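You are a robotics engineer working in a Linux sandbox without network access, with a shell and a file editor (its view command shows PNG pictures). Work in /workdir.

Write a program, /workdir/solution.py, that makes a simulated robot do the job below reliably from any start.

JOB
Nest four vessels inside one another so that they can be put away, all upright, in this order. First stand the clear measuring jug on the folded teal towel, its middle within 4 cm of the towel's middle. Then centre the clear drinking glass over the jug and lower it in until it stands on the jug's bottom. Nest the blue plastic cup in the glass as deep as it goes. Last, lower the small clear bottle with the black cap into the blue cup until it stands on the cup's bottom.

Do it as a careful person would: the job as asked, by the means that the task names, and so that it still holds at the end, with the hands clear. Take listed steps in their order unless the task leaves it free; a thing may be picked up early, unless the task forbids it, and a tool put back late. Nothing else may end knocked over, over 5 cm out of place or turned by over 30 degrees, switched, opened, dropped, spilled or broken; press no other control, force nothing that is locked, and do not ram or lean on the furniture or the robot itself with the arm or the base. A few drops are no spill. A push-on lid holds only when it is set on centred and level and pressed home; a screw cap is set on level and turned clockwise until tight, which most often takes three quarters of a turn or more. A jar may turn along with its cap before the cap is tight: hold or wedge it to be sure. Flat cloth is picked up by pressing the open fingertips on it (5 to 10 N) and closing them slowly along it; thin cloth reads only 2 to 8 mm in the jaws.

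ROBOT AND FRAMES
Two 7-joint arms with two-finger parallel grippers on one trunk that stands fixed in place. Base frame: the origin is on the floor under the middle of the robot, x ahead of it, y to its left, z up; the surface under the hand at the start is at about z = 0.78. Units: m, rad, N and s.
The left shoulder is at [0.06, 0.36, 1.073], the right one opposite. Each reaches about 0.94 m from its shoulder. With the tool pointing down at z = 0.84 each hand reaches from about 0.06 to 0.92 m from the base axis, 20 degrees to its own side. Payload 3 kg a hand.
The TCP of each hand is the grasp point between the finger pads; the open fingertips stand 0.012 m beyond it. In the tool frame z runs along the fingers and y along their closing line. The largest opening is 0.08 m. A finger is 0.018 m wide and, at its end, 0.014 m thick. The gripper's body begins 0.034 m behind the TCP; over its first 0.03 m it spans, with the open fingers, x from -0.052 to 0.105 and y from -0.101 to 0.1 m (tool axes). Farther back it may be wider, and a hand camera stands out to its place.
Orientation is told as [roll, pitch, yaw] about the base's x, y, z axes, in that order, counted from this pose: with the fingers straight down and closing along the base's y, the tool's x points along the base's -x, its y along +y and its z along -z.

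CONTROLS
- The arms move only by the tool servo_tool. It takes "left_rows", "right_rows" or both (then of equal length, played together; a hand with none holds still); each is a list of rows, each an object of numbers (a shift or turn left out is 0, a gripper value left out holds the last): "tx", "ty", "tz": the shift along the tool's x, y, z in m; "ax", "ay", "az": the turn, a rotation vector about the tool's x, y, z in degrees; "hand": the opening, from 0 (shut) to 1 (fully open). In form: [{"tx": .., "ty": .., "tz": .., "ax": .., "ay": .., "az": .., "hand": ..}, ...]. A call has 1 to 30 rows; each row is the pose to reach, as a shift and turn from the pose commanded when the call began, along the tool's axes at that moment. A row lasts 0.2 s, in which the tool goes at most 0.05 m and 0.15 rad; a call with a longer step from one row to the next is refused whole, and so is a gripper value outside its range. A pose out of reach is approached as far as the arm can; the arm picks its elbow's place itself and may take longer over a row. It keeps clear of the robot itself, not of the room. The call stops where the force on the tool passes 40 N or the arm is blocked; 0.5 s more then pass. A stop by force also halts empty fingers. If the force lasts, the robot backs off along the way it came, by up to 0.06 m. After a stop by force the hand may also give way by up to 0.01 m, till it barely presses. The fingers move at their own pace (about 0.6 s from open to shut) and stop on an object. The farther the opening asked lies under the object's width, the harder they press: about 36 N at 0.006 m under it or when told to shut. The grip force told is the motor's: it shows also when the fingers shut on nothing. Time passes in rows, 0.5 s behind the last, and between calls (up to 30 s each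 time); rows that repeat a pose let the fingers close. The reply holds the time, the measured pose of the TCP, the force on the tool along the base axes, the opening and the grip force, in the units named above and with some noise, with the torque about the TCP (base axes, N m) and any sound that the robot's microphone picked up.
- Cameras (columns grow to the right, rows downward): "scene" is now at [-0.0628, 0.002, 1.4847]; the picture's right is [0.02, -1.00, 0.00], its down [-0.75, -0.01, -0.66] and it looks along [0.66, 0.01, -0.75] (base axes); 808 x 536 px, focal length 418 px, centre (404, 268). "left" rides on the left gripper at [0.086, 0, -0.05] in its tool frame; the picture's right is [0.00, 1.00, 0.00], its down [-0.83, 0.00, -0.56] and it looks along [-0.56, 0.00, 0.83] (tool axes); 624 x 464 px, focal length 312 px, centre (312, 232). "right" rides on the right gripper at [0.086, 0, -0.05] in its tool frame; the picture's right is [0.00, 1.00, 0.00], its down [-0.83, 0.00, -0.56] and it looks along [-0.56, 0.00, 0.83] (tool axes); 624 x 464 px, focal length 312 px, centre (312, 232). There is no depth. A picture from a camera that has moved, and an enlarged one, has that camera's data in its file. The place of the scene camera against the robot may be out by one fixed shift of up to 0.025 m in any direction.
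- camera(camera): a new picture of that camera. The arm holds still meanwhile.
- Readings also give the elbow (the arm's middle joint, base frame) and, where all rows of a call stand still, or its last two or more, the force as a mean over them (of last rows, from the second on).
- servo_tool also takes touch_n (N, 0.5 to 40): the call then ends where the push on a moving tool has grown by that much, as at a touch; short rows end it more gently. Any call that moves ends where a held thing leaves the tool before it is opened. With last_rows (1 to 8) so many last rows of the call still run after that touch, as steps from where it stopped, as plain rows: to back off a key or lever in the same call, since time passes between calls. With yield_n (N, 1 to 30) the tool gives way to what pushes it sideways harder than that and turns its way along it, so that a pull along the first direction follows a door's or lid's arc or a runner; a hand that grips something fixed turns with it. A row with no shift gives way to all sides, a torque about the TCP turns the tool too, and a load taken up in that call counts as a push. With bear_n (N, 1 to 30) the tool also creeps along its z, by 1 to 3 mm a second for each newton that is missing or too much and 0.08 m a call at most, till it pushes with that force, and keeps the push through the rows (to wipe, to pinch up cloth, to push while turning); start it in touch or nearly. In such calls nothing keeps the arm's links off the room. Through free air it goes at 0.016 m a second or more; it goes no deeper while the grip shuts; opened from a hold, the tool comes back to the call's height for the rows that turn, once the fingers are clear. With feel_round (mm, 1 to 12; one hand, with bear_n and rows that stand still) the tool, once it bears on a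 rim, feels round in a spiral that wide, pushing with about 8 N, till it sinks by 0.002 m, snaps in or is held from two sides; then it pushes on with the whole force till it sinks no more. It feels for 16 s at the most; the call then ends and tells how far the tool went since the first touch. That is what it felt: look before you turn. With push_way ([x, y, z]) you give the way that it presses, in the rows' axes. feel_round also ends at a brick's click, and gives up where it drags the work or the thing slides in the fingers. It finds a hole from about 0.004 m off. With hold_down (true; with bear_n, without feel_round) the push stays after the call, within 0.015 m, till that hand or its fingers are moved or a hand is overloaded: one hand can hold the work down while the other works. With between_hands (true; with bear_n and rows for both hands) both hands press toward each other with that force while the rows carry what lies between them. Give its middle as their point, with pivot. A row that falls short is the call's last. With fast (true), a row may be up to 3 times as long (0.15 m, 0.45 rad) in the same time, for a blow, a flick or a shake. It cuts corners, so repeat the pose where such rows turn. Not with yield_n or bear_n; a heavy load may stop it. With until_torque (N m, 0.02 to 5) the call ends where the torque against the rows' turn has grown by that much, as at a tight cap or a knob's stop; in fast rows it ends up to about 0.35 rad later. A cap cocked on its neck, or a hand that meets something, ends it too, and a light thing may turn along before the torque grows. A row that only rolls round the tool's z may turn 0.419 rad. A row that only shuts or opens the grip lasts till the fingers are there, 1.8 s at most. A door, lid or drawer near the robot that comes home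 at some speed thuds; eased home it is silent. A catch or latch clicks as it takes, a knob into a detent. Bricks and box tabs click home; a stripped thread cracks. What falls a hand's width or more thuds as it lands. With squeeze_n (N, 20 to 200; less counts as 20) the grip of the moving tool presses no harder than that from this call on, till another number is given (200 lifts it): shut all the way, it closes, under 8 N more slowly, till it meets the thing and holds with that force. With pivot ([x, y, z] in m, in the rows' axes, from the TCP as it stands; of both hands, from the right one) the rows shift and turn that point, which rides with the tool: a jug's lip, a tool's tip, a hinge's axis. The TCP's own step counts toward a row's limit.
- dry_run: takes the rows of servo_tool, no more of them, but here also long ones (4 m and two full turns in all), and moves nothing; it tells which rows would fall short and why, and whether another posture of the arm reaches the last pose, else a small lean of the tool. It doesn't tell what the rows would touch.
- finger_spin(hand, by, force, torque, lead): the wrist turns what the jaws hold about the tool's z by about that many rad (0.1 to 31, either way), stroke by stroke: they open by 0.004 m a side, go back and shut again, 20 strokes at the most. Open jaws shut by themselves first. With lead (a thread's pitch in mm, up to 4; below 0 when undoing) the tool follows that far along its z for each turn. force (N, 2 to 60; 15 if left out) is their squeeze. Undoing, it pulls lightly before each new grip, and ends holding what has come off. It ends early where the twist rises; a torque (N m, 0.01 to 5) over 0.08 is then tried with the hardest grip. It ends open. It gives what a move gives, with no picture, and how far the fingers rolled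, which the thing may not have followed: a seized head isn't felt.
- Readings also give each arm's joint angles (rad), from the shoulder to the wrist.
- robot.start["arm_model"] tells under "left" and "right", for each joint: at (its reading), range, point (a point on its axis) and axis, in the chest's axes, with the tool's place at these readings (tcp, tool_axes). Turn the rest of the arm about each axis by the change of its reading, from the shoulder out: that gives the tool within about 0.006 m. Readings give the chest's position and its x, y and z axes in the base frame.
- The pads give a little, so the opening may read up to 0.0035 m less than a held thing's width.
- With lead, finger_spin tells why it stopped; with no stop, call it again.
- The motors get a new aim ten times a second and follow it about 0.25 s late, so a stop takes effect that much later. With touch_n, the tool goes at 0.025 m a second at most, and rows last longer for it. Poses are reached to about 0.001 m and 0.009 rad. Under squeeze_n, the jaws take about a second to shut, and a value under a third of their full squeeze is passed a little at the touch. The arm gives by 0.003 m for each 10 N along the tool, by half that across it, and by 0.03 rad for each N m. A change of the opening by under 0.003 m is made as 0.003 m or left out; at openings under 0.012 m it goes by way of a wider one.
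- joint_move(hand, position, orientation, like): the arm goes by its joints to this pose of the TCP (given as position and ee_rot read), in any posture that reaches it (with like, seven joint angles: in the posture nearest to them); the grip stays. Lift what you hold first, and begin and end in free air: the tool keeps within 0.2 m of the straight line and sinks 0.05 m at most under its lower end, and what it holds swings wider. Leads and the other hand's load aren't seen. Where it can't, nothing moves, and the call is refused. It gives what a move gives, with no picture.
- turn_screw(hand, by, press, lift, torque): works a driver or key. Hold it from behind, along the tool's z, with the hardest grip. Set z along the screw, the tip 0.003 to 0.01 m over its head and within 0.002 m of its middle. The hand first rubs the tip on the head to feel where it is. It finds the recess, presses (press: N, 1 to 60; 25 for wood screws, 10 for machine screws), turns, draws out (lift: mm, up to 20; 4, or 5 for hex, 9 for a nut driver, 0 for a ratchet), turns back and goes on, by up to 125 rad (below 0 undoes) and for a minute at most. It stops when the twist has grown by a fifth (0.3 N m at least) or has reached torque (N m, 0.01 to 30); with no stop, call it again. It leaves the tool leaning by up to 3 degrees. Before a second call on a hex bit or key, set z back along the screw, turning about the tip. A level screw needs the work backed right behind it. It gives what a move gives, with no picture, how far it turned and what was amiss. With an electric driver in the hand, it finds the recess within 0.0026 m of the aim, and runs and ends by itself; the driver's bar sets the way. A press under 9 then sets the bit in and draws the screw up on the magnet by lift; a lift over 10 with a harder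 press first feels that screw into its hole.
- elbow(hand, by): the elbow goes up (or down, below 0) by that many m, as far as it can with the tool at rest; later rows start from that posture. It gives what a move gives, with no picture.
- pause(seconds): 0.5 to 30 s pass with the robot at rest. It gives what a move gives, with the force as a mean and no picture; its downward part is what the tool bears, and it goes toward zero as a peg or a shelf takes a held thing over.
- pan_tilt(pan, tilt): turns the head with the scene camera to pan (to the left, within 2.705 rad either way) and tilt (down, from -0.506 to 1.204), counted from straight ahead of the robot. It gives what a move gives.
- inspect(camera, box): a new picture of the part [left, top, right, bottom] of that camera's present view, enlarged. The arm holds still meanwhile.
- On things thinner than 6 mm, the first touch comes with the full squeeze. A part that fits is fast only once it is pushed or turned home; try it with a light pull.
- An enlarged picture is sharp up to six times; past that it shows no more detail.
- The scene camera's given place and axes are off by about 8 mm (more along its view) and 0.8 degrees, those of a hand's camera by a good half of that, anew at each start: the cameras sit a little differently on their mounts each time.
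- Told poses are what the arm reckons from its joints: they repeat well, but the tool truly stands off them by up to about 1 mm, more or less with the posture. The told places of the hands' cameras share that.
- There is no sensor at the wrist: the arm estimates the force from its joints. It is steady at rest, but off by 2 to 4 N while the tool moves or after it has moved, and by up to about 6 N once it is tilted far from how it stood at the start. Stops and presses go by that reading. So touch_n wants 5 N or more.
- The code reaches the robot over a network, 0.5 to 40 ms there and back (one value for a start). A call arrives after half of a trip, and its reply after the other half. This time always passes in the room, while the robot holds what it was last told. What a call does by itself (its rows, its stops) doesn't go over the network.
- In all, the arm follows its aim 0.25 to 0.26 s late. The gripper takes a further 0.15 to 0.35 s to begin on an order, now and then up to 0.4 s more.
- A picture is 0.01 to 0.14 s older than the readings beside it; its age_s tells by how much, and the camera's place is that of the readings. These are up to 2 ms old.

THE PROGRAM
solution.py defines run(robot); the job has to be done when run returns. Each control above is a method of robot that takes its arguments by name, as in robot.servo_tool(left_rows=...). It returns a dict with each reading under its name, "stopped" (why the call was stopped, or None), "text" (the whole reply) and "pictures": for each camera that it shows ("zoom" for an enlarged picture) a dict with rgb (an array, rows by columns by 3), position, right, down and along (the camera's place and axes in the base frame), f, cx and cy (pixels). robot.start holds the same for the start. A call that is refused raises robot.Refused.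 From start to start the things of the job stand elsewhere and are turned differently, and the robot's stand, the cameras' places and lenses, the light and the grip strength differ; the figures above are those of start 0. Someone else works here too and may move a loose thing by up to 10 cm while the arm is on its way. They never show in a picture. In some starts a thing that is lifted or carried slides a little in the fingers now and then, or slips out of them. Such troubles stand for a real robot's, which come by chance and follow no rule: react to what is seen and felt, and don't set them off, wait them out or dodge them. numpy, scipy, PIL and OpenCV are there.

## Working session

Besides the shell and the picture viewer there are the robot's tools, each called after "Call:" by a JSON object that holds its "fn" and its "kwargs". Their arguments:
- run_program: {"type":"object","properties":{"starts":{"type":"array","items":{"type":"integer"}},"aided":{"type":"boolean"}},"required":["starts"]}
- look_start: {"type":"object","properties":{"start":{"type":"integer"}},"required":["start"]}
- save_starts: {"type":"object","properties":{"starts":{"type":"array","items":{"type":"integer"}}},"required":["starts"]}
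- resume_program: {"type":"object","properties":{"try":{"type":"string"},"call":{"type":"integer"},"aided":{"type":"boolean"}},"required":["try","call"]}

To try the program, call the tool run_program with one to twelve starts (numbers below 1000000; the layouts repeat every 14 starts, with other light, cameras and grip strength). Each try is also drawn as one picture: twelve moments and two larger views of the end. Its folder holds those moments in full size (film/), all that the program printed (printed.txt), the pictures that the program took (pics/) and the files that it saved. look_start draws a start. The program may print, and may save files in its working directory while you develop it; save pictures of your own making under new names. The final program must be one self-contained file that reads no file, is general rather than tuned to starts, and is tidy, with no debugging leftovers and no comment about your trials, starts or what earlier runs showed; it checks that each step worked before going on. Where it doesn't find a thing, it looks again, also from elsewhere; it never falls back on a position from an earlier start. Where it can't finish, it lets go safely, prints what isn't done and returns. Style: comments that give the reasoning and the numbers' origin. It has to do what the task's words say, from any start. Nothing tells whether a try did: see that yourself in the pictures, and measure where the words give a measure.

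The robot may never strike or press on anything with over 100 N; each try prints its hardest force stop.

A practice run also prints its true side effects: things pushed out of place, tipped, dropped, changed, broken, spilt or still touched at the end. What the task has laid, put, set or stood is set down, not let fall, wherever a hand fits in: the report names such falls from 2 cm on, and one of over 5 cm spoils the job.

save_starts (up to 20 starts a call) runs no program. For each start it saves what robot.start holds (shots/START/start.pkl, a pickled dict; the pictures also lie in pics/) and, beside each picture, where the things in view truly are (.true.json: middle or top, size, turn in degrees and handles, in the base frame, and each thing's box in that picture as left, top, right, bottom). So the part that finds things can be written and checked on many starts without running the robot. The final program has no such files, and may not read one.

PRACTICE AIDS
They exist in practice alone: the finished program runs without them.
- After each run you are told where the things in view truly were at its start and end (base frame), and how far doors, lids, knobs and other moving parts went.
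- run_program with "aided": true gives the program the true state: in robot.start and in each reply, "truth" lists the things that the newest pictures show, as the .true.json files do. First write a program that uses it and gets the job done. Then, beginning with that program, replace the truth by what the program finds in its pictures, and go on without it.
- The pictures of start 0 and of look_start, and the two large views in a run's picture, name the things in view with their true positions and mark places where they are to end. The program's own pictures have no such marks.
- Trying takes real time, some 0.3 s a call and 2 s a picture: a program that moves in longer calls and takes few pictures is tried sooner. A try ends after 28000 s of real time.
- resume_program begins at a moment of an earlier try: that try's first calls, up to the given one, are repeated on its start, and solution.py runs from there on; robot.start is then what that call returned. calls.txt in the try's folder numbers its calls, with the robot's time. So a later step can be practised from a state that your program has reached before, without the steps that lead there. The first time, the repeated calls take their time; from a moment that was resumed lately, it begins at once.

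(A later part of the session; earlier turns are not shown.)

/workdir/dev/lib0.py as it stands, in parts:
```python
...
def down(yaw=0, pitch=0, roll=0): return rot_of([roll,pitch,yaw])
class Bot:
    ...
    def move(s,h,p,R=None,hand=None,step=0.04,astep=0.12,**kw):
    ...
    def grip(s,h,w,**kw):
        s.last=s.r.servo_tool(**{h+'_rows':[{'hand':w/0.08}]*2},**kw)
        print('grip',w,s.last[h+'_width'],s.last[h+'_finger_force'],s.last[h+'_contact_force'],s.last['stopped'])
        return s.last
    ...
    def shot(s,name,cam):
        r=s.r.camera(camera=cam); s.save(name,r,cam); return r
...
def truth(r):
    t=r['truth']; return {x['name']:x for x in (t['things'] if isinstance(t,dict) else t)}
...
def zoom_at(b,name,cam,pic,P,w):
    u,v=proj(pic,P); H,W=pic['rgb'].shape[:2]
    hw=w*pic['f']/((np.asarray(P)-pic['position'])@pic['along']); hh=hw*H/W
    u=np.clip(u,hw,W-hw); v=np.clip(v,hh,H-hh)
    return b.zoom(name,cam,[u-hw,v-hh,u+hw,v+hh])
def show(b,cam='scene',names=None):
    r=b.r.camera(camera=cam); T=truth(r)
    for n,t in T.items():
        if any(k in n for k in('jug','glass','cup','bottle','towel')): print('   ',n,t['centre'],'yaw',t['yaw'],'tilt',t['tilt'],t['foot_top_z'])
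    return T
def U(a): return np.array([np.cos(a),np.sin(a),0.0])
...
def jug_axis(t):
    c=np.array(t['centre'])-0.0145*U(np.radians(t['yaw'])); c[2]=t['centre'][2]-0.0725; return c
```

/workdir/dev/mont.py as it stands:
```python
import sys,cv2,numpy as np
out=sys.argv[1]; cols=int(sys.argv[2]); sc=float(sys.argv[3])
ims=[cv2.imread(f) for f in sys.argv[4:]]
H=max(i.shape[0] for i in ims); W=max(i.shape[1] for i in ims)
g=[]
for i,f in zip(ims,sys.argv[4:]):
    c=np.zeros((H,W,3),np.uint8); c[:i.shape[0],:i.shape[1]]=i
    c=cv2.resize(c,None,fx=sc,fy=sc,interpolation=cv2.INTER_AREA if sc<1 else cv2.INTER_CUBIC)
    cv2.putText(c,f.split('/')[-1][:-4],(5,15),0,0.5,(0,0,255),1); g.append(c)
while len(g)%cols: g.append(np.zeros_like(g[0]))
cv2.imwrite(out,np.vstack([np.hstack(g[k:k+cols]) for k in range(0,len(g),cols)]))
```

```bash
cd /workdir; d=$(ls -d runs/*|tail -1); echo $d; cat $d/printed.txt | cut -c1-200 | head -90; python3 dev/mont.py dev/a.png 3 0.7 $d/pics/*_zoom.png $d/pics/0[0-9][1-9]*_{left,right}.png
```

```text
runs/004_start0
left to [0.6288 0.3706 0.9975] at [0.6287 0.3713 0.9978] rot [0.071, 0.003, -0.982] F [-1.7, 0.6, -0.9] w 0.0363 0.0 t 2.4 []
left to [0.6288 0.3706 0.9175] at [0.6283 0.3711 0.9176] rot [0.072, 0.003, -0.977] F [-2.6, -1.4, -1.1] w 0.0363 0.1 t 3.8 []
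grip 0.02 0.0202 0.1 [-2.8, -1.5, -1.2] None
grip 0.01 0.0101 0.2 [-2.7, -1.6, -1.1] None
grip 0.0 0.0046 36.4 [-2.2, -1.5, -0.9] None
STOP stopped in row 4 (left hand): the held thing left the tool; the commanded pose is now the measured one
left to [0.6288 0.3706 1.0075] at [0.6289 0.371  0.9842] rot [0.073, 0.002, -0.977] F [-0.4, 2.2, -0.3] w 0.0 27.5 t 9.0 []
    measuring jug [0.665, 0.368, 0.857] yaw -57.0 tilt 8 [0.772, 0.941]
    folded hand towel [0.658, 0.138, 0.807] yaw -89.0 tilt 0 [0.77, 0.843]
    tooth glass [0.803, -0.355, 0.845] yaw 21.0 tilt 0 [0.78, 0.91]
    plastic cup [0.677, -0.446, 0.83] yaw 33.0 tilt 0 [0.78, 0.88]
    travel bottle [0.66, -0.35, 0.819] yaw -180.0 tilt 0 [0.78, 0.858]
    travel bottle cap [0.66, -0.35, 0.854] yaw 180.0 tilt 0 [0.846, 0.861]
left to [0.5945 0.0928 1.006 ] at [0.594  0.0931 1.0062] rot [0.072, 0.002, -0.977] F [-1.1, -0.5, 1.0] w 0.0 27.2 t 11.6 []
left to [0.5945 0.0928 0.986 ] at [0.5939 0.0928 0.9859] rot [0.068, 0.0, -0.977] F [-1.3, 2.9, -0.5] w 0.0 27.1 t 12.3 []
left to [0.5945 0.0928 0.984 ] at [0.5935 0.0929 0.9834] rot [0.068, 0.0, -0.977] F [-1.4, 2.3, -0.9] w 0.0 27.0 t 13.1 []
left to [0.5945 0.0928 0.982 ] at [0.5939 0.0928 0.9822] rot [0.068, 0.0, -0.977] F [-1.0, 2.2, -0.5] w 0.0 26.9 t 13.8 []
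left to [0.5945 0.0928 0.98  ] at [0.594  0.0928 0.9804] rot [0.068, 0.0, -0.977] F [-1.3, 2.2, -0.2] w 0.0 27.1 t 14.6 []
left to [0.5945 0.0928 0.978 ] at [0.5939 0.0926 0.9782] rot [0.068, 0.0, -0.977] F [-2.1, 2.0, 0.9] w 0.0 26.7 t 15.3 []
left to [0.5945 0.0928 0.976 ] at [0.594  0.0926 0.9759] rot [0.068, 0.0, -0.977] F [-2.8, 2.2, 0.6] w 0.0 26.6 t 16.1 []
left to [0.5945 0.0928 0.974 ] at [0.5949 0.0929 0.9741] rot [0.068, 0.0, -0.977] F [-2.6, 2.5, -1.0] w 0.0 26.7 t 16.8 []
left to [0.5945 0.0928 0.972 ] at [0.5942 0.0927 0.9711] rot [0.068, 0.0, -0.977] F [-2.4, 2.4, -1.7] w 0.0 27.1 t 17.5 []
left to [0.5945 0.0928 0.97  ] at [0.5943 0.093  0.9703] rot [0.068, 0.0, -0.977] F [-2.4, 2.2, -1.6] w 0.0 26.3 t 18.3 []
left to [0.5945 0.0928 0.968 ] at [0.5942 0.0928 0.968 ] rot [0.068, 0.0, -0.977] F [-3.2, 1.6, -0.5] w 0.0 27.2 t 19.0 []
left to [0.5945 0.0928 0.966 ] at [0.5943 0.0929 0.9657] rot [0.068, 0.0, -0.977] F [-3.0, 1.9, -1.7] w 0.0 26.9 t 19.7 []
left to [0.5945 0.0928 0.964 ] at [0.5942 0.0927 0.9635] rot [0.068, 0.0, -0.977] F [-2.1, 1.4, -1.9] w 0.0 26.9 t 20.5 []
left to [0.5945 0.0928 0.962 ] at [0.5944 0.0925 0.9624] rot [0.068, 0.0, -0.977] F [-2.5, 1.8, -2.1] w 0.0 26.9 t 21.2 []
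left to [0.5945 0.0928 0.96  ] at [0.5943 0.0936 0.9599] rot [0.068, 0.0, -0.977] F [-1.2, 1.8, -1.8] w 0.0 26.9 t 22.0 []
left to [0.5945 0.0928 0.958 ] at [0.5941 0.0926 0.9579] rot [0.068, 0.0, -0.979] F [-0.4, 1.1, -1.1] w 0.0 26.8 t 22.7 []
    measuring jug [0.66, 0.389, 0.852] yaw -58.0 tilt 0 [0.78, 0.925]
    folded hand towel [0.658, 0.138, 0.807] yaw -89.0 tilt 0 [0.77, 0.843]
    tooth glass [0.803, -0.355, 0.845] yaw 21.0 tilt 0 [0.78, 0.91]
    plastic cup [0.677, -0.446, 0.83] yaw 33.0 tilt 0 [0.78, 0.88]
    travel bottle [0.66, -0.35, 0.819] yaw -180.0 tilt 0 [0.78, 0.858]
    travel bottle cap [0.66, -0.35, 0.854] yaw 180.0 tilt 0 [0.846, 0.861]
grip 0.03 0.0299 0.0 [-0.4, 1.1, -1.0] None
left to [0.5945 0.0928 1.056 ] at [0.5945 0.0934 1.056 ] rot [0.068, 0.0, -0.979] F [-0.3, 2.2, 0.6] w 0.0299 0.0 t 25.7 []
left to [0.5  0.4  1.15] at [0.5001 0.4007 1.1503] rot [0.0, -0.002, 0.002] F [0.9, 0.5, 0.4] w 0.0299 0.0 t 28.0 []
    measuring jug [0.66, 0.389, 0.852] yaw -58.0 tilt 0 [0.78, 0.925]
    folded hand towel [0.658, 0.138, 0.807] yaw -89.0 tilt 0 [0.77, 0.843]
    tooth glass [0.803, -0.355, 0.845] yaw 21.0 tilt 0 [0.78, 0.91]
    plastic cup [0.677, -0.446, 0.83] yaw 33.0 tilt 0 [0.78, 0.88]
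    travel bottle [0.66, -0.35, 0.819] yaw -180.0 tilt 0 [0.78, 0.858]
    travel bottle cap [0.66, -0.35, 0.854] yaw 180.0 tilt 0 [0.846, 0.861]
right to [ 0.803 -0.355  0.96 ] at [ 0.8026 -0.3556  0.9609] rot [0.0, 0.0, 0.0] F [-0.1, 1.0, 1.8] w 0.0081 0.0 t 31.4 []
right to [ 0.803 -0.355  0.907] at [ 0.8029 -0.3556  0.9081] rot [0.0, 0.0, 0.0] F [0.7, 3.4, 2.5] w 0.0081 0.1 t 32.8 []
grip 0.04 0.04 0.0 [0.6, 3.2, 2.8] None
grip 0.044 0.044 0.1 [0.6, 3.2, 2.8] None
grip 0.048 0.0475 0.2 [0.6, 3.6, 2.9] None
grip 0.052 0.0491 0.2 [0.5, 3.4, 2.8] None
grip 0.056 0.0508 0.1 [0.9, 3.2, 2.5] None
grip 0.06 0.0524 0.0 [0.1, 3.0, 3.2] None
grip 0.07 0.0537 0.1 [0.6, 2.7, 2.8] None
right to [ 0.803 -0.355  0.94 ] at [ 0.8033 -0.3556  0.9396] rot [0.0, 0.0, 0.0] F [0.0, 1.8, -0.5] w 0.0539 0.0 t 56.7 []
    measuring jug [0.66, 0.389, 0.852] yaw -58.0 tilt 0 [0.78, 0.925]
    folded hand towel [0.658, 0.138, 0.807] yaw -89.0 tilt 0 [0.77, 0.843]
    tooth glass [0.803, -0.355, 0.877] yaw 21.0 tilt 0 [0.812, 0.942]
    plastic cup [0.677, -0.446, 0.83] yaw 33.0 tilt 0 [0.78, 0.88]
    travel bottle [0.66, -0.35, 0.819] yaw -180.0 tilt 0 [0.78, 0.858]
    travel bottle cap [0.66, -0.35, 0.854] yaw 180.0 tilt 0 [0.846, 0.861]
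t: 60.3
left_position: [0.5004, 0.4002, 1.15]
left_ee_rot: [0.002, 0.0, 0.0]
left_contact_force: [-1.7, 1.9, -0.2]
left_mean force: [-1.77, 1.82, -0.16]
left_wrist_torque: [-0.14, -0.26, 0.03]
left_width: 0.0299
left_finger_force: 0.1
left_joint angles: [0.065, -0.372, -0.134, 2.253, -0.054, 1.257, -0.045]
left_elbow: [0.0221, 0.3741, 1.397]
right_position: [0.8031, -0.3556, 0.9393]
right_ee_rot: [-0.002, 0.002, 0.0]
right_contact_force: [0.3, 1.7, -0.5]
right_mean force: [0.33, 1.69, -0.5]
right_wrist_torque: [-0.18, 0.31, -0.06]
right_width: 0.0539
right_finger_force: 0.1
right_joint angles: [-0.026, 0.75, 0.045, 1.293, -0.037, 1.1, 0.023]
right_elbow: [0.3361, -0.3629, 1.2481]
chest position: [0.0, -0.0001, 1.0731]
chest axes: [[1.0, 0.0, -0.0001], [0.0, 1.0, 0.0], [0.0001, 0.0, 1.0]]
head pan, tilt: [0.019, 0.855]
    measuring jug [0.66, 0.389, 0.852] yaw -58.0 tilt 0 [0.78, 0.925]
    folded hand towel [0.658, 0.138, 0.807] yaw -89.0 tilt 0 [0.77, 0.843]
    tooth glass [0.803, -0.355, 0.877] yaw 21.0 tilt 0 [0.812, 0.942]
    plastic cup [0.677, -0.446, 0.83] yaw 33.0 tilt 0 [0.78, 0.88]
    travel bottle [0.66, -0.35, 0.819] yaw -180.0 tilt 0 [0.78, 0.858]
    travel bottle cap [0.66, -0.35, 0.854] yaw 180.0 tilt 0 [0.846, 0.861]
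```

View /workdir/dev/a.png

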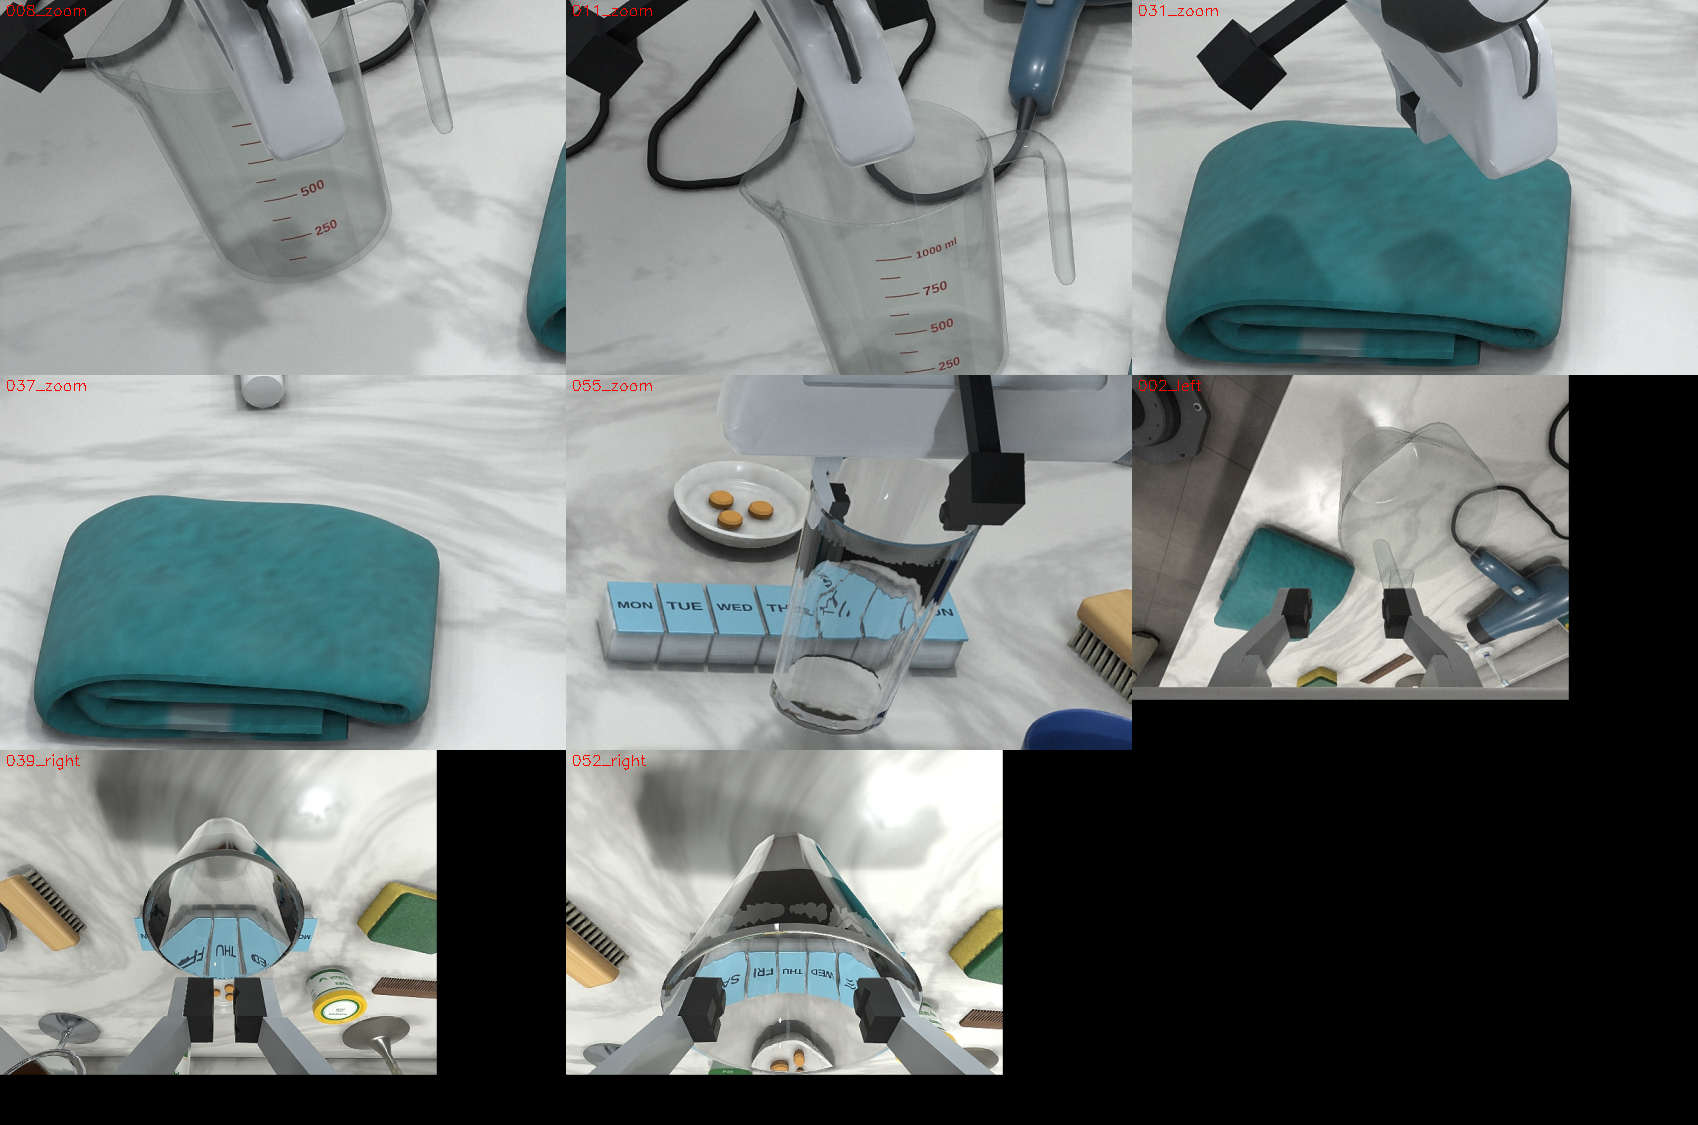

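```bash
cd /workdir; python3 - <<'EOF'
s=open('dev/lib0.py').read()
s=s.replace("""def show(b,cam='scene',names=None):
    r=b.r.camera(camera=cam); T=truth(r)
    for n,t in T.items():
        if any(k in n for k in('jug','glass','cup','bottle','towel')):""","""def show(b,cam='scene',names=('jug','glass','cup','bottle','towel')):
    r=b.r.camera(camera=cam); T=truth(r)
    for n,t in T.items():
        if any(k in n for k in names):""")
open('dev/lib0.py','w').write(s)
EOF
cat dev/lib0.py > solution.py; cat >> solution.py <<'EOF'
def run(robot):
    b=Bot(robot); T=truth(robot.start)
    for attempt in range(3):
        J=jug_axis(T['measuring jug']); hy=np.radians(T['measuring jug']['yaw'])
        az=hy-np.pi/2; yaw=az+np.pi/2
        R=Rot.from_rotvec(np.radians(4)*np.cross(Z,U(az))).as_matrix()@down(yaw)
        g=J+0.058*U(az)+Z*0.138
        b.move('left',g+Z*0.08,R,hand=0.45)
        b.move('left',g,R,step=0.02)
        b.grip('left',0.0,squeeze_n=40)
        ok=True
        for dz in (0.01,0.02,0.04,0.06,0.09):
            r=b.move('left',g+Z*dz,R,step=0.02)
            T=show(b,'left',['jug'])
            if r['stopped']: ok=False;break
        if ok:
            b.r.pause(seconds=3); show(b,'left',['jug'])
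            b.move('left',g,R,step=0.02); b.grip('left',0.03); b.move('left',g+Z*0.08,R)
        b.r.pause(seconds=2)
        T=show(b,'left',['jug'])
EOF
```

```text
(no output)
```

Call:
{"fn": "run_program", "kwargs": {"starts": [0,10], "aided": true}}

```text
start 0: the program ran to its end; ended at 57 s after 60 calls; force stops 1, the hardest at 40 N; side effects: none; picture: runs/005_start0/film.png
truly, at the start (base frame, m): measuring jug middle [0.685, 0.391, 0.852], turned -56.0 degrees; folded hand towel middle [0.658, 0.138, 0.807], turned -89.0 degrees; tooth glass middle [0.803, -0.355, 0.845], turned 21.0 degrees; plastic cup middle [0.677, -0.446, 0.83], turned 33.0 degrees; travel bottle middle [0.66, -0.35, 0.819], turned -180.0 degrees; travel bottle cap middle [0.66, -0.35, 0.854], turned 180.0 degrees
truly, at the end (base frame, m): measuring jug middle [0.667, 0.441, 0.852], turned -51.0 degrees; folded hand towel middle [0.658, 0.138, 0.807], turned -89.0 degrees; tooth glass middle [0.803, -0.355, 0.845], turned 21.0 degrees; plastic cup middle [0.677, -0.446, 0.83], turned 33.0 degrees; travel bottle middle [0.66, -0.35, 0.819], turned -180.0 degrees; left top drawer middle [0.768, 0.479, 0.632], slid to 0.0 (shut 0.0, open 0.38); dryer switch middle [0.978, 0.377, 0.833], slid to 0.0 (shut 0.0, open 0.012); travel bottle cap middle [0.66, -0.35, 0.854], turned 180.0 degrees
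truly, parts that move: dryer switch slides from 0 (shut) to 12 (open) mm: 0 at the start, 0 to 0 on the way, 0 at the end; left top drawer slides from 0 (shut) to 380 (open) mm: 0 at the start, 0 to 0 on the way, 0 at the end; toothbrush button slides from 0 (shut) to 2 (open) mm: -0 at the start, -0 to -0 on the way, -0 at the end
t [0.065, 0.0, -0.909] F [-0.6, 0.3, -1.7] w 0.0044 36.1 t 27.6 []
    measuring jug [0.667, 0.442, 0.912] yaw -52.0 tilt 0 [0.839, 0.985]
left to [0.6134 0.4177 1.0075] at [0.6129 0.4181 1.0071] rot [0.065, 0.0, -0.909] F [-1.7, 1.3, -2.1] w 0.0044 35.8 t 28.6 []
    measuring jug [0.667, 0.442, 0.942] yaw -52.0 tilt 1 [0.869, 1.015]
    measuring jug [0.667, 0.442, 0.942] yaw -52.0 tilt 1 [0.869, 1.015]
left to [0.6134 0.4177 0.9175] at [0.6132 0.4177 0.9179] rot [0.067, 0.0, -0.909] F [-1.3, 1.3, 1.0] w 0.0046 36.2 t 33.8 []
grip 0.03 0.0297 0.1 [-0.6, 1.7, 0.9] None
left to [0.6134 0.4177 0.9975] at [0.6131 0.4182 0.9972] rot [0.067, 0.0, -0.909] F [-1.1, 1.4, -0.3] w 0.0297 0.0 t 36.1 []
    measuring jug [0.667, 0.441, 0.852] yaw -52.0 tilt 0 [0.78, 0.925]
left to [0.6124 0.4167 0.9975] at [0.6122 0.4173 0.9975] rot [0.067, 0.0, -0.909] F [-1.4, 1.7, -0.5] w 0.0356 0.1 t 39.9 []
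left to [0.6124 0.4167 0.9175] at [0.6124 0.4171 0.9171] rot [0.066, 0.0, -0.907] F [-0.1, 0.7, -1.3] w 0.0356 0.0 t 41.2 []
grip 0.0 0.0046 35.7 [0.2, 0.6, -1.3] None
left to [0.6124 0.4167 0.9275] at [0.6119 0.4173 0.9267] rot [0.063, 0.002, -0.908] F [-1.3, 1.4, -2.9] w 0.0044 36.1 t 43.5 []
    measuring jug [0.666, 0.441, 0.862] yaw -51.0 tilt 0 [0.789, 0.935]
left to [0.6124 0.4167 0.9375] at [0.6114 0.4173 0.9376] rot [0.065, 0.0, -0.909] F [-0.7, 3.4, -2.1] w 0.0044 36.2 t 44.3 []
    measuring jug [0.666, 0.441, 0.872] yaw -52.0 tilt 1 [0.799, 0.945]
left to [0.6124 0.4167 0.9575] at [0.612  0.4173 0.9578] rot [0.065, 0.0, -0.909] F [-0.1, 2.3, -2.7] w 0.0044 35.7 t 45.3 []
    measuring jug [0.666, 0.441, 0.893] yaw -52.0 tilt 1 [0.819, 0.966]
left to [0.6124 0.4167 0.9775] at [0.612  0.4171 0.9772] rot [0.065, 0.0, -0.909] F [0.1, 2.8, -2.6] w 0.0044 35.8 t 46.3 []
    measuring jug [0.666, 0.441, 0.912] yaw -51.0 tilt 1 [0.839, 0.985]
left to [0.6124 0.4167 1.0075] at [0.6123 0.4173 1.0078] rot [0.065, 0.0, -0.909] F [-2.7, 1.9, -2.8] w 0.0044 35.7 t 47.3 []
    measuring jug [0.666, 0.441, 0.943] yaw -51.0 tilt 1 [0.87, 1.016]
    measuring jug [0.666, 0.441, 0.942] yaw -51.0 tilt 1 [0.869, 1.015]
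left to [0.6124 0.4167 0.9175] at [0.6122 0.4174 0.9177] rot [0.07, -0.003, -0.908] F [-3.5, -0.5, -2.5] w 0.0046 35.8 t 52.4 []
grip 0.03 0.0297 0.1 [-3.3, -0.6, -1.5] None
left to [0.6124 0.4167 0.9975] at [0.6122 0.4173 0.998 ] rot [0.069, -0.003, -0.909] F [-0.9, 0.6, 0.8] w 0.0297 0.1 t 54.5 []
    measuring jug [0.667, 0.441, 0.852] yaw -51.0 tilt 0 [0.78, 0.925]

start 10: the program ran to its end; ended at 56 s after 60 calls; force stops 0; side effects: none; picture: runs/005_start10/film.png
truly, at the start (base frame, m): measuring jug middle [0.668, 0.31, 0.852], turned -42.0 degrees; folded hand towel middle [0.794, 0.028, 0.807], turned 179.0 degrees; tooth glass middle [0.794, -0.238, 0.845], turned -34.0 degrees; plastic cup middle [0.639, -0.315, 0.83], turned -16.0 degrees; travel bottle middle [0.71, -0.4, 0.819], turned -180.0 degrees
truly, at the end (base frame, m): measuring jug middle [0.718, 0.243, 0.852], turned -40.0 degrees; folded hand towel middle [0.794, 0.028, 0.807], turned 179.0 degrees; tooth glass middle [0.794, -0.238, 0.845], turned -34.0 degrees; plastic cup middle [0.639, -0.315, 0.83], turned -16.0 degrees; travel bottle middle [0.71, -0.4, 0.819], turned -180.0 degrees; left top drawer middle [0.818, 0.429, 0.632], slid to 0.0 (shut 0.0, open 0.38); dryer switch middle [1.028, 0.327, 0.833], slid to 0.0 (shut 0.0, open 0.012)
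truly, parts that move: left top drawer slides from 0 (shut) to 380 (open) mm: 0 at the start, 0 to 0 on the way, 0 at the end; dryer switch slides from 0 (shut) to 12 (open) mm: 0 at the start, 0 to 0 on the way, 0 at the end
749] F [-1.7, 2.0, -3.2] w 0.0044 39.6 t 26.1 []
    measuring jug [0.668, 0.306, 0.913] yaw -44.0 tilt 0 [0.839, 0.986]
left to [0.6178 0.2755 1.0075] at [0.618  0.2754 1.0078] rot [0.068, 0.002, -0.749] F [-2.2, 2.1, -2.8] w 0.0044 39.8 t 27.0 []
    measuring jug [0.667, 0.306, 0.942] yaw -44.0 tilt 0 [0.869, 1.015]
    measuring jug [0.667, 0.306, 0.942] yaw -44.0 tilt 0 [0.869, 1.015]
left to [0.6178 0.2755 0.9175] at [0.6183 0.2749 0.9181] rot [0.073, 0.002, -0.747] F [-2.4, 1.3, 1.5] w 0.0044 40.2 t 32.0 []
grip 0.03 0.0296 0.0 [-1.6, 1.4, 0.7] None
left to [0.6178 0.2755 0.9975] at [0.6181 0.2757 0.9982] rot [0.073, 0.0, -0.747] F [-2.1, 0.8, -1.0] w 0.0296 0.0 t 34.5 []
    measuring jug [0.667, 0.306, 0.852] yaw -44.0 tilt 0 [0.78, 0.925]
left to [0.6163 0.2744 0.9975] at [0.6164 0.2746 0.9976] rot [0.073, 0.002, -0.765] F [-2.2, 2.2, -0.8] w 0.0355 0.0 t 38.2 []
left to [0.6163 0.2744 0.9175] at [0.6163 0.2743 0.9183] rot [0.073, 0.002, -0.765] F [-2.7, 2.3, 1.3] w 0.0355 0.2 t 39.5 []
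grip 0.0 0.0044 40.3 [-2.2, 3.0, 2.0] None
left to [0.6163 0.2744 0.9275] at [0.6156 0.2743 0.9279] rot [0.07, 0.002, -0.765] F [-3.1, 1.1, -2.3] w 0.0044 40.4 t 41.7 []
    measuring jug [0.666, 0.305, 0.862] yaw -44.0 tilt 0 [0.789, 0.935]
left to [0.6163 0.2744 0.9375] at [0.6165 0.2745 0.938 ] rot [0.07, 0.002, -0.765] F [-1.7, 1.6, -2.0] w 0.0044 39.9 t 42.4 []
    measuring jug [0.666, 0.305, 0.872] yaw -44.0 tilt 0 [0.799, 0.945]
left to [0.6163 0.2744 0.9575] at [0.6162 0.2743 0.9585] rot [0.072, 0.002, -0.765] F [-3.2, 0.2, -2.7] w 0.0074 35.4 t 43.3 []
    measuring jug [0.648, 0.29, 0.867] yaw -43.0 tilt 19 [0.776, 0.959]
left to [0.6163 0.2744 0.9775] at [0.6167 0.2742 0.9777] rot [0.07, 0.002, -0.765] F [-1.3, 2.4, -2.9] w 0.0041 39.8 t 44.2 []
    measuring jug [0.663, 0.307, 0.897] yaw -41.0 tilt 3 [0.82, 0.975]
left to [0.6163 0.2744 1.0075] at [0.6163 0.2743 1.0078] rot [0.07, 0.002, -0.765] F [-1.0, 1.0, -2.6] w 0.0041 40.5 t 45.2 []
    measuring jug [0.663, 0.307, 0.927] yaw -41.0 tilt 3 [0.85, 1.005]
    measuring jug [0.663, 0.307, 0.927] yaw -41.0 tilt 3 [0.85, 1.005]
left to [0.6163 0.2744 0.9175] at [0.6172 0.2735 0.9309] rot [0.082, -0.012, -0.764] F [-6.3, 2.2, 23.9] w 0.0041 39.9 t 50.2 []
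short
grip 0.03 0.0303 0.1 [-0.5, 2.0, 0.0] None
left to [0.6163 0.2744 0.9975] at [0.6168 0.2751 0.9843] rot [0.059, 0.01, -0.773] F [-1.3, 1.5, 0.4] w 0.0303 0.1 t 53.4 []
short
    measuring jug [0.718, 0.243, 0.852] yaw -40.0 tilt 0 [0.78, 0.925]
```

```bash
cd /workdir; for d in $(ls -d runs/*|tail -2); do echo $d; cat $d/printed.txt | sed 's/left to \[[^]]*\]//' | cut -c1-150 | head -45; done
```

```text
runs/005_start0
 at [0.6284 0.3712 0.9979] rot [0.064, -0.002, -0.979] F [-1.8, 0.6, -0.7] w 0.0363 0.0 t 2.4 []
STOP stopped in row 4 (left hand): the force on the tool passed its limit at 40 N (the readings are from after the stop); the commanded pose is now th
 at [0.6293 0.3706 0.9354] rot [0.066, 0.0, -0.974] F [-1.6, -1.2, -0.2] w 0.0361 0.0 t 3.8 []
grip 0.0 0.0 26.8 [-0.8, -0.6, -2.0] None
 at [0.6284 0.3707 0.927 ] rot [0.066, 0.0, -0.974] F [-1.0, 0.3, -0.4] w 0.0 27.2 t 6.0 []
    measuring jug [0.661, 0.434, 0.852] yaw -56.0 tilt 0 [0.78, 0.925]
 at [0.6283 0.3707 0.9371] rot [0.068, 0.0, -0.974] F [0.0, 1.5, -1.4] w 0.0 27.4 t 6.8 []
    measuring jug [0.661, 0.434, 0.852] yaw -56.0 tilt 0 [0.78, 0.925]
 at [0.6283 0.3707 0.9574] rot [0.066, 0.0, -0.974] F [0.9, -1.3, -0.6] w 0.0 27.2 t 7.8 []
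    measuring jug [0.661, 0.434, 0.852] yaw -56.0 tilt 0 [0.78, 0.925]
 at [0.6283 0.3708 0.9778] rot [0.068, -0.002, -0.974] F [-0.9, 1.2, -0.2] w 0.0 27.1 t 8.8 []
    measuring jug [0.661, 0.434, 0.852] yaw -56.0 tilt 0 [0.78, 0.925]
 at [0.6282 0.3708 1.007 ] rot [0.066, 0.0, -0.974] F [-0.7, 0.2, 0.0] w 0.0 26.2 t 9.8 []
    measuring jug [0.661, 0.434, 0.852] yaw -56.0 tilt 0 [0.78, 0.925]
    measuring jug [0.661, 0.434, 0.852] yaw -56.0 tilt 0 [0.78, 0.925]
 at [0.6284 0.371  0.917 ] rot [0.066, 0.0, -0.974] F [-1.8, 1.6, 1.5] w 0.0 27.1 t 14.9 []
grip 0.03 0.0299 0.0 [-1.9, 1.1, 1.8] None
 at [0.6278 0.3711 0.9973] rot [0.066, 0.0, -0.974] F [-2.2, 2.4, -2.4] w 0.0299 0.0 t 17.2 []
    measuring jug [0.668, 0.442, 0.852] yaw -52.0 tilt 0 [0.78, 0.925]
 at [0.6129 0.4181 0.9976] rot [0.068, 0.0, -0.909] F [-1.9, 1.6, -0.6] w 0.0361 0.1 t 21.2 []
 at [0.6134 0.4179 0.9176] rot [0.068, 0.0, -0.909] F [0.0, -0.2, 1.2] w 0.0361 0.1 t 22.6 []
grip 0.0 0.0046 36.1 [0.3, -0.4, 0.8] None
 at [0.6127 0.4179 0.9269] rot [0.065, 0.0, -0.909] F [-0.4, 1.0, -1.2] w 0.0044 36.4 t 24.9 []
    measuring jug [0.667, 0.442, 0.862] yaw -52.0 tilt 0 [0.789, 0.935]
 at [0.6134 0.4179 0.9376] rot [0.065, 0.0, -0.909] F [-0.5, 1.2, -2.0] w 0.0044 36.0 t 25.6 []
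    measuring jug [0.667, 0.442, 0.873] yaw -52.0 tilt 0 [0.799, 0.946]
 at [0.6135 0.4179 0.9573] rot [0.065, 0.0, -0.909] F [0.5, 0.4, -2.4] w 0.0044 36.2 t 26.6 []
    measuring jug [0.667, 0.442, 0.892] yaw -52.0 tilt 0 [0.819, 0.965]
 at [0.6127 0.4181 0.9774] rot [0.065, 0.0, -0.909] F [-0.6, 0.3, -1.7] w 0.0044 36.1 t 27.6 []
    measuring jug [0.667, 0.442, 0.912] yaw -52.0 tilt 0 [0.839, 0.985]
 at [0.6129 0.4181 1.0071] rot [0.065, 0.0, -0.909] F [-1.7, 1.3, -2.1] w 0.0044 35.8 t 28.6 []
    measuring jug [0.667, 0.442, 0.942] yaw -52.0 tilt 1 [0.869, 1.015]
    measuring jug [0.667, 0.442, 0.942] yaw -52.0 tilt 1 [0.869, 1.015]
 at [0.6132 0.4177 0.9179] rot [0.067, 0.0, -0.909] F [-1.3, 1.3, 1.0] w 0.0046 36.2 t 33.8 []
grip 0.03 0.0297 0.1 [-0.6, 1.7, 0.9] None
 at [0.6131 0.4182 0.9972] rot [0.067, 0.0, -0.909] F [-1.1, 1.4, -0.3] w 0.0297 0.0 t 36.1 []
    measuring jug [0.667, 0.441, 0.852] yaw -52.0 tilt 0 [0.78, 0.925]
 at [0.6122 0.4173 0.9975] rot [0.067, 0.0, -0.909] F [-1.4, 1.7, -0.5] w 0.0356 0.1 t 39.9 []
 at [0.6124 0.4171 0.9171] rot [0.066, 0.0, -0.907] F [-0.1, 0.7, -1.3] w 0.0356 0.0 t 41.2 []
grip 0.0 0.0046 35.7 [0.2, 0.6, -1.3] None
 at [0.6119 0.4173 0.9267] rot [0.063, 0.002, -0.908] F [-1.3, 1.4, -2.9] w 0.0044 36.1 t 43.5 []
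    measuring jug [0.666, 0.441, 0.862] yaw -51.0 tilt 0 [0.789, 0.935]
 at [0.6114 0.4173 0.9376] rot [0.065, 0.0, -0.909] F [-0.7, 3.4, -2.1] w 0.0044 36.2 t 44.3 []
    measuring jug [0.666, 0.441, 0.872] yaw -52.0 tilt 1 [0.799, 0.945]
 at [0.612  0.4173 0.9578] rot [0.065, 0.0, -0.909] F [-0.1, 2.3, -2.7] w 0.0044 35.7 t 45.3 []
runs/005_start10
 at [0.6184 0.2769 0.9976] rot [0.068, 0.003, -0.733] F [-1.7, 1.0, 1.3] w 0.0355 0.0 t 1.9 []
 at [0.6182 0.2768 0.9177] rot [0.07, 0.002, -0.731] F [-1.2, 0.8, -0.8] w 0.0355 0.0 t 3.3 []
grip 0.0 0.0044 40.1 [-1.0, 1.7, -1.2] None
 at [0.6187 0.2769 0.9283] rot [0.068, 0.002, -0.733] F [-2.3, 1.4, -2.7] w 0.0044 40.0 t 5.6 []
    measuring jug [0.667, 0.308, 0.863] yaw -43.0 tilt 0 [0.79, 0.936]
 at [0.6184 0.277  0.9375] rot [0.068, 0.001, -0.731] F [-3.1, 1.5, -3.1] w 0.0044 40.1 t 6.4 []
    measuring jug [0.667, 0.309, 0.872] yaw -43.0 tilt 0 [0.799, 0.945]
 at [0.6182 0.2766 0.9572] rot [0.067, 0.002, -0.732] F [-1.6, 1.0, -3.7] w 0.0044 40.2 t 7.3 []
    measuring jug [0.667, 0.308, 0.892] yaw -43.0 tilt 1 [0.818, 0.965]
 at [0.6189 0.2764 0.9785] rot [0.068, 0.002, -0.731] F [-2.6, 0.3, -2.3] w 0.0044 39.5 t 8.2 []
    measuring jug [0.668, 0.308, 0.913] yaw -43.0 tilt 0 [0.84, 0.986]
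 at [0.6184 0.2762 1.0082] rot [0.066, 0.002, -0.731] F [-1.9, 0.6, -3.9] w 0.0044 39.6 t 9.2 []
    measuring jug [0.667, 0.308, 0.942] yaw -43.0 tilt 1 [0.869, 1.015]
    measuring jug [0.667, 0.308, 0.942] yaw -43.0 tilt 1 [0.869, 1.015]
 at [0.6187 0.2763 0.9178] rot [0.071, 0.002, -0.731] F [-2.6, 1.7, 1.3] w 0.0044 39.9 t 14.2 []
grip 0.03 0.0296 0.1 [-1.7, 2.0, -0.2] None
 at [0.6185 0.2763 0.9984] rot [0.071, 0.0, -0.731] F [-0.8, 1.1, -1.2] w 0.0296 0.1 t 16.4 []
    measuring jug [0.668, 0.308, 0.852] yaw -43.0 tilt 0 [0.78, 0.925]
 at [0.6181 0.2758 0.9979] rot [0.071, 0.002, -0.749] F [-0.8, 1.9, -1.1] w 0.0355 0.0 t 20.1 []
 at [0.6178 0.2755 0.9177] rot [0.071, 0.002, -0.749] F [-2.0, 0.2, 0.8] w 0.0355 0.1 t 21.5 []
grip 0.0 0.0044 40.4 [-1.9, 1.2, 0.2] None
 at [0.6177 0.2757 0.9271] rot [0.068, 0.004, -0.749] F [-1.8, 0.2, -2.2] w 0.0044 39.7 t 23.5 []
    measuring jug [0.667, 0.307, 0.862] yaw -44.0 tilt 0 [0.788, 0.935]
 at [0.6178 0.2754 0.9381] rot [0.068, 0.002, -0.749] F [-1.7, 1.6, -3.5] w 0.0044 40.4 t 24.2 []
    measuring jug [0.667, 0.306, 0.872] yaw -44.0 tilt 0 [0.799, 0.945]
 at [0.6178 0.2754 0.9574] rot [0.068, 0.004, -0.749] F [-1.7, 1.6, -2.7] w 0.0044 39.7 t 25.1 []
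    measuring jug [0.667, 0.306, 0.891] yaw -44.0 tilt 0 [0.818, 0.965]
 at [0.6184 0.2754 0.9783] rot [0.068, 0.002, -0.749] F [-1.7, 2.0, -3.2] w 0.0044 39.6 t 26.1 []
    measuring jug [0.668, 0.306, 0.913] yaw -44.0 tilt 0 [0.839, 0.986]
 at [0.618  0.2754 1.0078] rot [0.068, 0.002, -0.749] F [-2.2, 2.1, -2.8] w 0.0044 39.8 t 27.0 []
    measuring jug [0.667, 0.306, 0.942] yaw -44.0 tilt 0 [0.869, 1.015]
    measuring jug [0.667, 0.306, 0.942] yaw -44.0 tilt 0 [0.869, 1.015]
 at [0.6183 0.2749 0.9181] rot [0.073, 0.002, -0.747] F [-2.4, 1.3, 1.5] w 0.0044 40.2 t 32.0 []
grip 0.03 0.0296 0.0 [-1.6, 1.4, 0.7] None
 at [0.6181 0.2757 0.9982] rot [0.073, 0.0, -0.747] F [-2.1, 0.8, -1.0] w 0.0296 0.0 t 34.5 []
    measuring jug [0.667, 0.306, 0.852] yaw -44.0 tilt 0 [0.78, 0.925]
 at [0.6164 0.2746 0.9976] rot [0.073, 0.002, -0.765] F [-2.2, 2.2, -0.8] w 0.0355 0.0 t 38.2 []
 at [0.6163 0.2743 0.9183] rot [0.073, 0.002, -0.765] F [-2.7, 2.3, 1.3] w 0.0355 0.2 t 39.5 []
grip 0.0 0.0044 40.3 [-2.2, 3.0, 2.0] None
 at [0.6156 0.2743 0.9279] rot [0.07, 0.002, -0.765] F [-3.1, 1.1, -2.3] w 0.0044 40.4 t 41.7 []
    measuring jug [0.666, 0.305, 0.862] yaw -44.0 tilt 0 [0.789, 0.935]
 at [0.6165 0.2745 0.938 ] rot [0.07, 0.002, -0.765] F [-1.7, 1.6, -2.0] w 0.0044 39.9 t 42.4 []
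    measuring jug [0.666, 0.305, 0.872] yaw -44.0 tilt 0 [0.799, 0.945]
 at [0.6162 0.2743 0.9585] rot [0.072, 0.002, -0.765] F [-3.2, 0.2, -2.7] w 0.0074 35.4 t 43.3 []
    measuring jug [0.648, 0.29, 0.867] yaw -43.0 tilt 19 [0.776, 0.959]
```

```bash
cd /workdir; cat > dev/mech.py <<'EOF'
SH={'left':np.array([0.06,0.36,1.073]),'right':np.array([0.06,-0.36,1.073])}
def stretch(h,p,R):
    z=R[:,2]; v=p-0.207*z-SH[h]; a=v@z; return np.hypot(a,np.linalg.norm(v-a*z)-0.088)
def facing(h,p,lean): return down(np.arctan2(*(p-SH[h])[1::-1]),-lean)
def need(h,p,lim=0.708):
    for l in np.radians(np.arange(0,45)):
        if stretch(h,p,facing(h,p,l))<lim: return l
    return l
def rz(a): return Rot.from_rotvec(Z*a).as_matrix()
def axis(t,hh): 
    c=np.array(t['centre']); c[2]+=hh; return c
def run(robot):
    b=Bot(robot); T=truth(robot.start); sc=robot.start['pictures']['scene']
    b.move('right',[0.5,-0.35,1.2],down(0))
    for att in range(6):
        J=jug_axis(T['measuring jug']); hy=np.radians(T['measuring jug']['yaw'])
        rad=np.arctan2(*(J-SH['left'])[1::-1])
        az=min((hy-np.pi/2,hy+np.pi/2),key=lambda a:np.cos(a-rad))
        yaw=(az+np.pi/2+np.pi*0.75)%np.pi-np.pi*0.75
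        R=Rot.from_rotvec(np.radians(4)*np.cross(Z,U(az))).as_matrix()@down(yaw)
        g=J+0.0565*U(az)+Z*0.120
        b.move('left',g+Z*0.08,R,hand=0.45)
        T.update(show(b,'left',['jug']))
        if np.linalg.norm(jug_axis(T['measuring jug'])-J)>0.004: print('MOVED'); continue
        r=b.move('left',g,R,step=0.02,touch_n=10)
        r=b.grip('left',0.0,squeeze_n=60)
        if r['left_width']>0.002:
            r=b.move('left',g+Z*0.085,R,step=0.02)
            W=np.array(T['folded hand towel']['centre']); W[2]=0.838
            d=SH['right']-W; d[2]=0; W+=0.02*d/np.linalg.norm(d)
            g2=g-J+W
            if not r['stopped']: r=b.move('left',g2+Z*0.027,R,step=0.03)
            if not r['stopped']:
                T.update(show(b,'left',['jug','towel']))
                r=b.move('left',g2-Z*0.02,R,step=0.004,touch_n=7)
                show(b,'left',['jug']); b.grip('left',0.03)
                b.move('left',b.cmd['left'][0]+Z*0.07,R,step=0.02); break
        print('SLIP'); b.grip('left',0.03); b.move('left',b.cmd['left'][0]+Z*0.1,R); b.r.pause(seconds=1); T.update(show(b))
    b.move('left',[0.5,0.4,1.2],down(0))
    T.update(show(b))
    for name,H,wg,depth,rec,floor in (('tooth glass',0.13,0.058,0.016,'measuring jug',0.007),('plastic cup',0.10,0.046,0.012,'tooth glass',0.014),('travel bottle',0.081,0.0,0.010,'plastic cup',0.007)):
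      for att in range(4):
        N=jug_axis(T[rec]) if 'jug' in rec else np.array([*T[rec]['centre'][:2],T[rec]['centre'][2]-T[rec]['size'][2]/2])
        rim=T['measuring jug']['centre'][2]+0.0725
        top=np.array([*T[name]['centre'][:2],0.78+H]); ntop=N+Z*(floor+H)
        lean=max(need('right',top+Z*0.03),need('right',ntop+Z*0.015))
        print(name,'lean',np.degrees(lean))
        R=facing('right',top,lean); tip=lambda R:-0.012*R[:,2]
        g=top-Z*depth+tip(R)
        b.move('right',np.array([*b.cmd['right'][0][:2],1.06]))
        hv=g+Z*0.05
        b.move('right',[*hv[:2],1.0],facing('right',top,max(lean,need('right',np.array([*hv[:2],1.0])))),hand=0.1 if wg else 0.6)
        b.move('right',hv,R)
        T.update(show(b,'right',[name]))
        if np.linalg.norm(np.array(T[name]['centre'][:2])-top[:2])>0.003: print('MOVED'); continue
        b.move('right',g,R,step=0.01,touch_n=10)
        b.grip('right',wg,squeeze_n=40)
        b.shot('held','right')
        def pose_for(bottom):
            R0=facing('right',bottom,lean)
            for ex in np.radians(np.arange(0,25)):
                R1=facing('right',bottom,lean+ex); p=bottom+R1@R0.T@(Z*(H-depth)+tip(R0))
                if stretch('right',p,R1)<0.708: break
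            return p,R1
        B=top-Z*H; ok=True
        for bot in (B+Z*0.03,B+Z*(rim+0.015-0.78),np.array([*N[:2],rim+0.015])):
            r=b.move('right',*pose_for(bot),step=0.03)
            if r['stopped']: ok=False; break
        T.update(show(b,'right',[name,rec]))
        if ok:
            for z in np.arange(rim-0.02,ntop[2]-H+0.03,-0.03):
                r=b.move('right',*pose_for(np.array([*N[:2],z])),step=0.01,touch_n=8)
                if r['stopped']: break
            if not r['stopped']:
                r=b.move('right',*pose_for(np.array([*N[:2],ntop[2]-H-0.008])),step=0.003,touch_n=7)
            T.update(show(b,'right',[name,rec,'jug']))
            zoom_at(b,'z','scene',sc,ntop,0.12)
            b.grip('right',0.02 if wg else 0.037)
            p=b.cmd['right'][0]+Z*0.02
            b.move('right',p,step=0.01)
            p=p+Z*0.06
            b.move('right',p,facing('right',p,max(lean,need('right',p))),step=0.02)
            T.update(show(b,'right')); break
        print('SLIP'); b.r.pause(seconds=1); T.update(show(b))
EOF
cat dev/lib0.py dev/mech.py > solution.py
```

```text
(no output)
```

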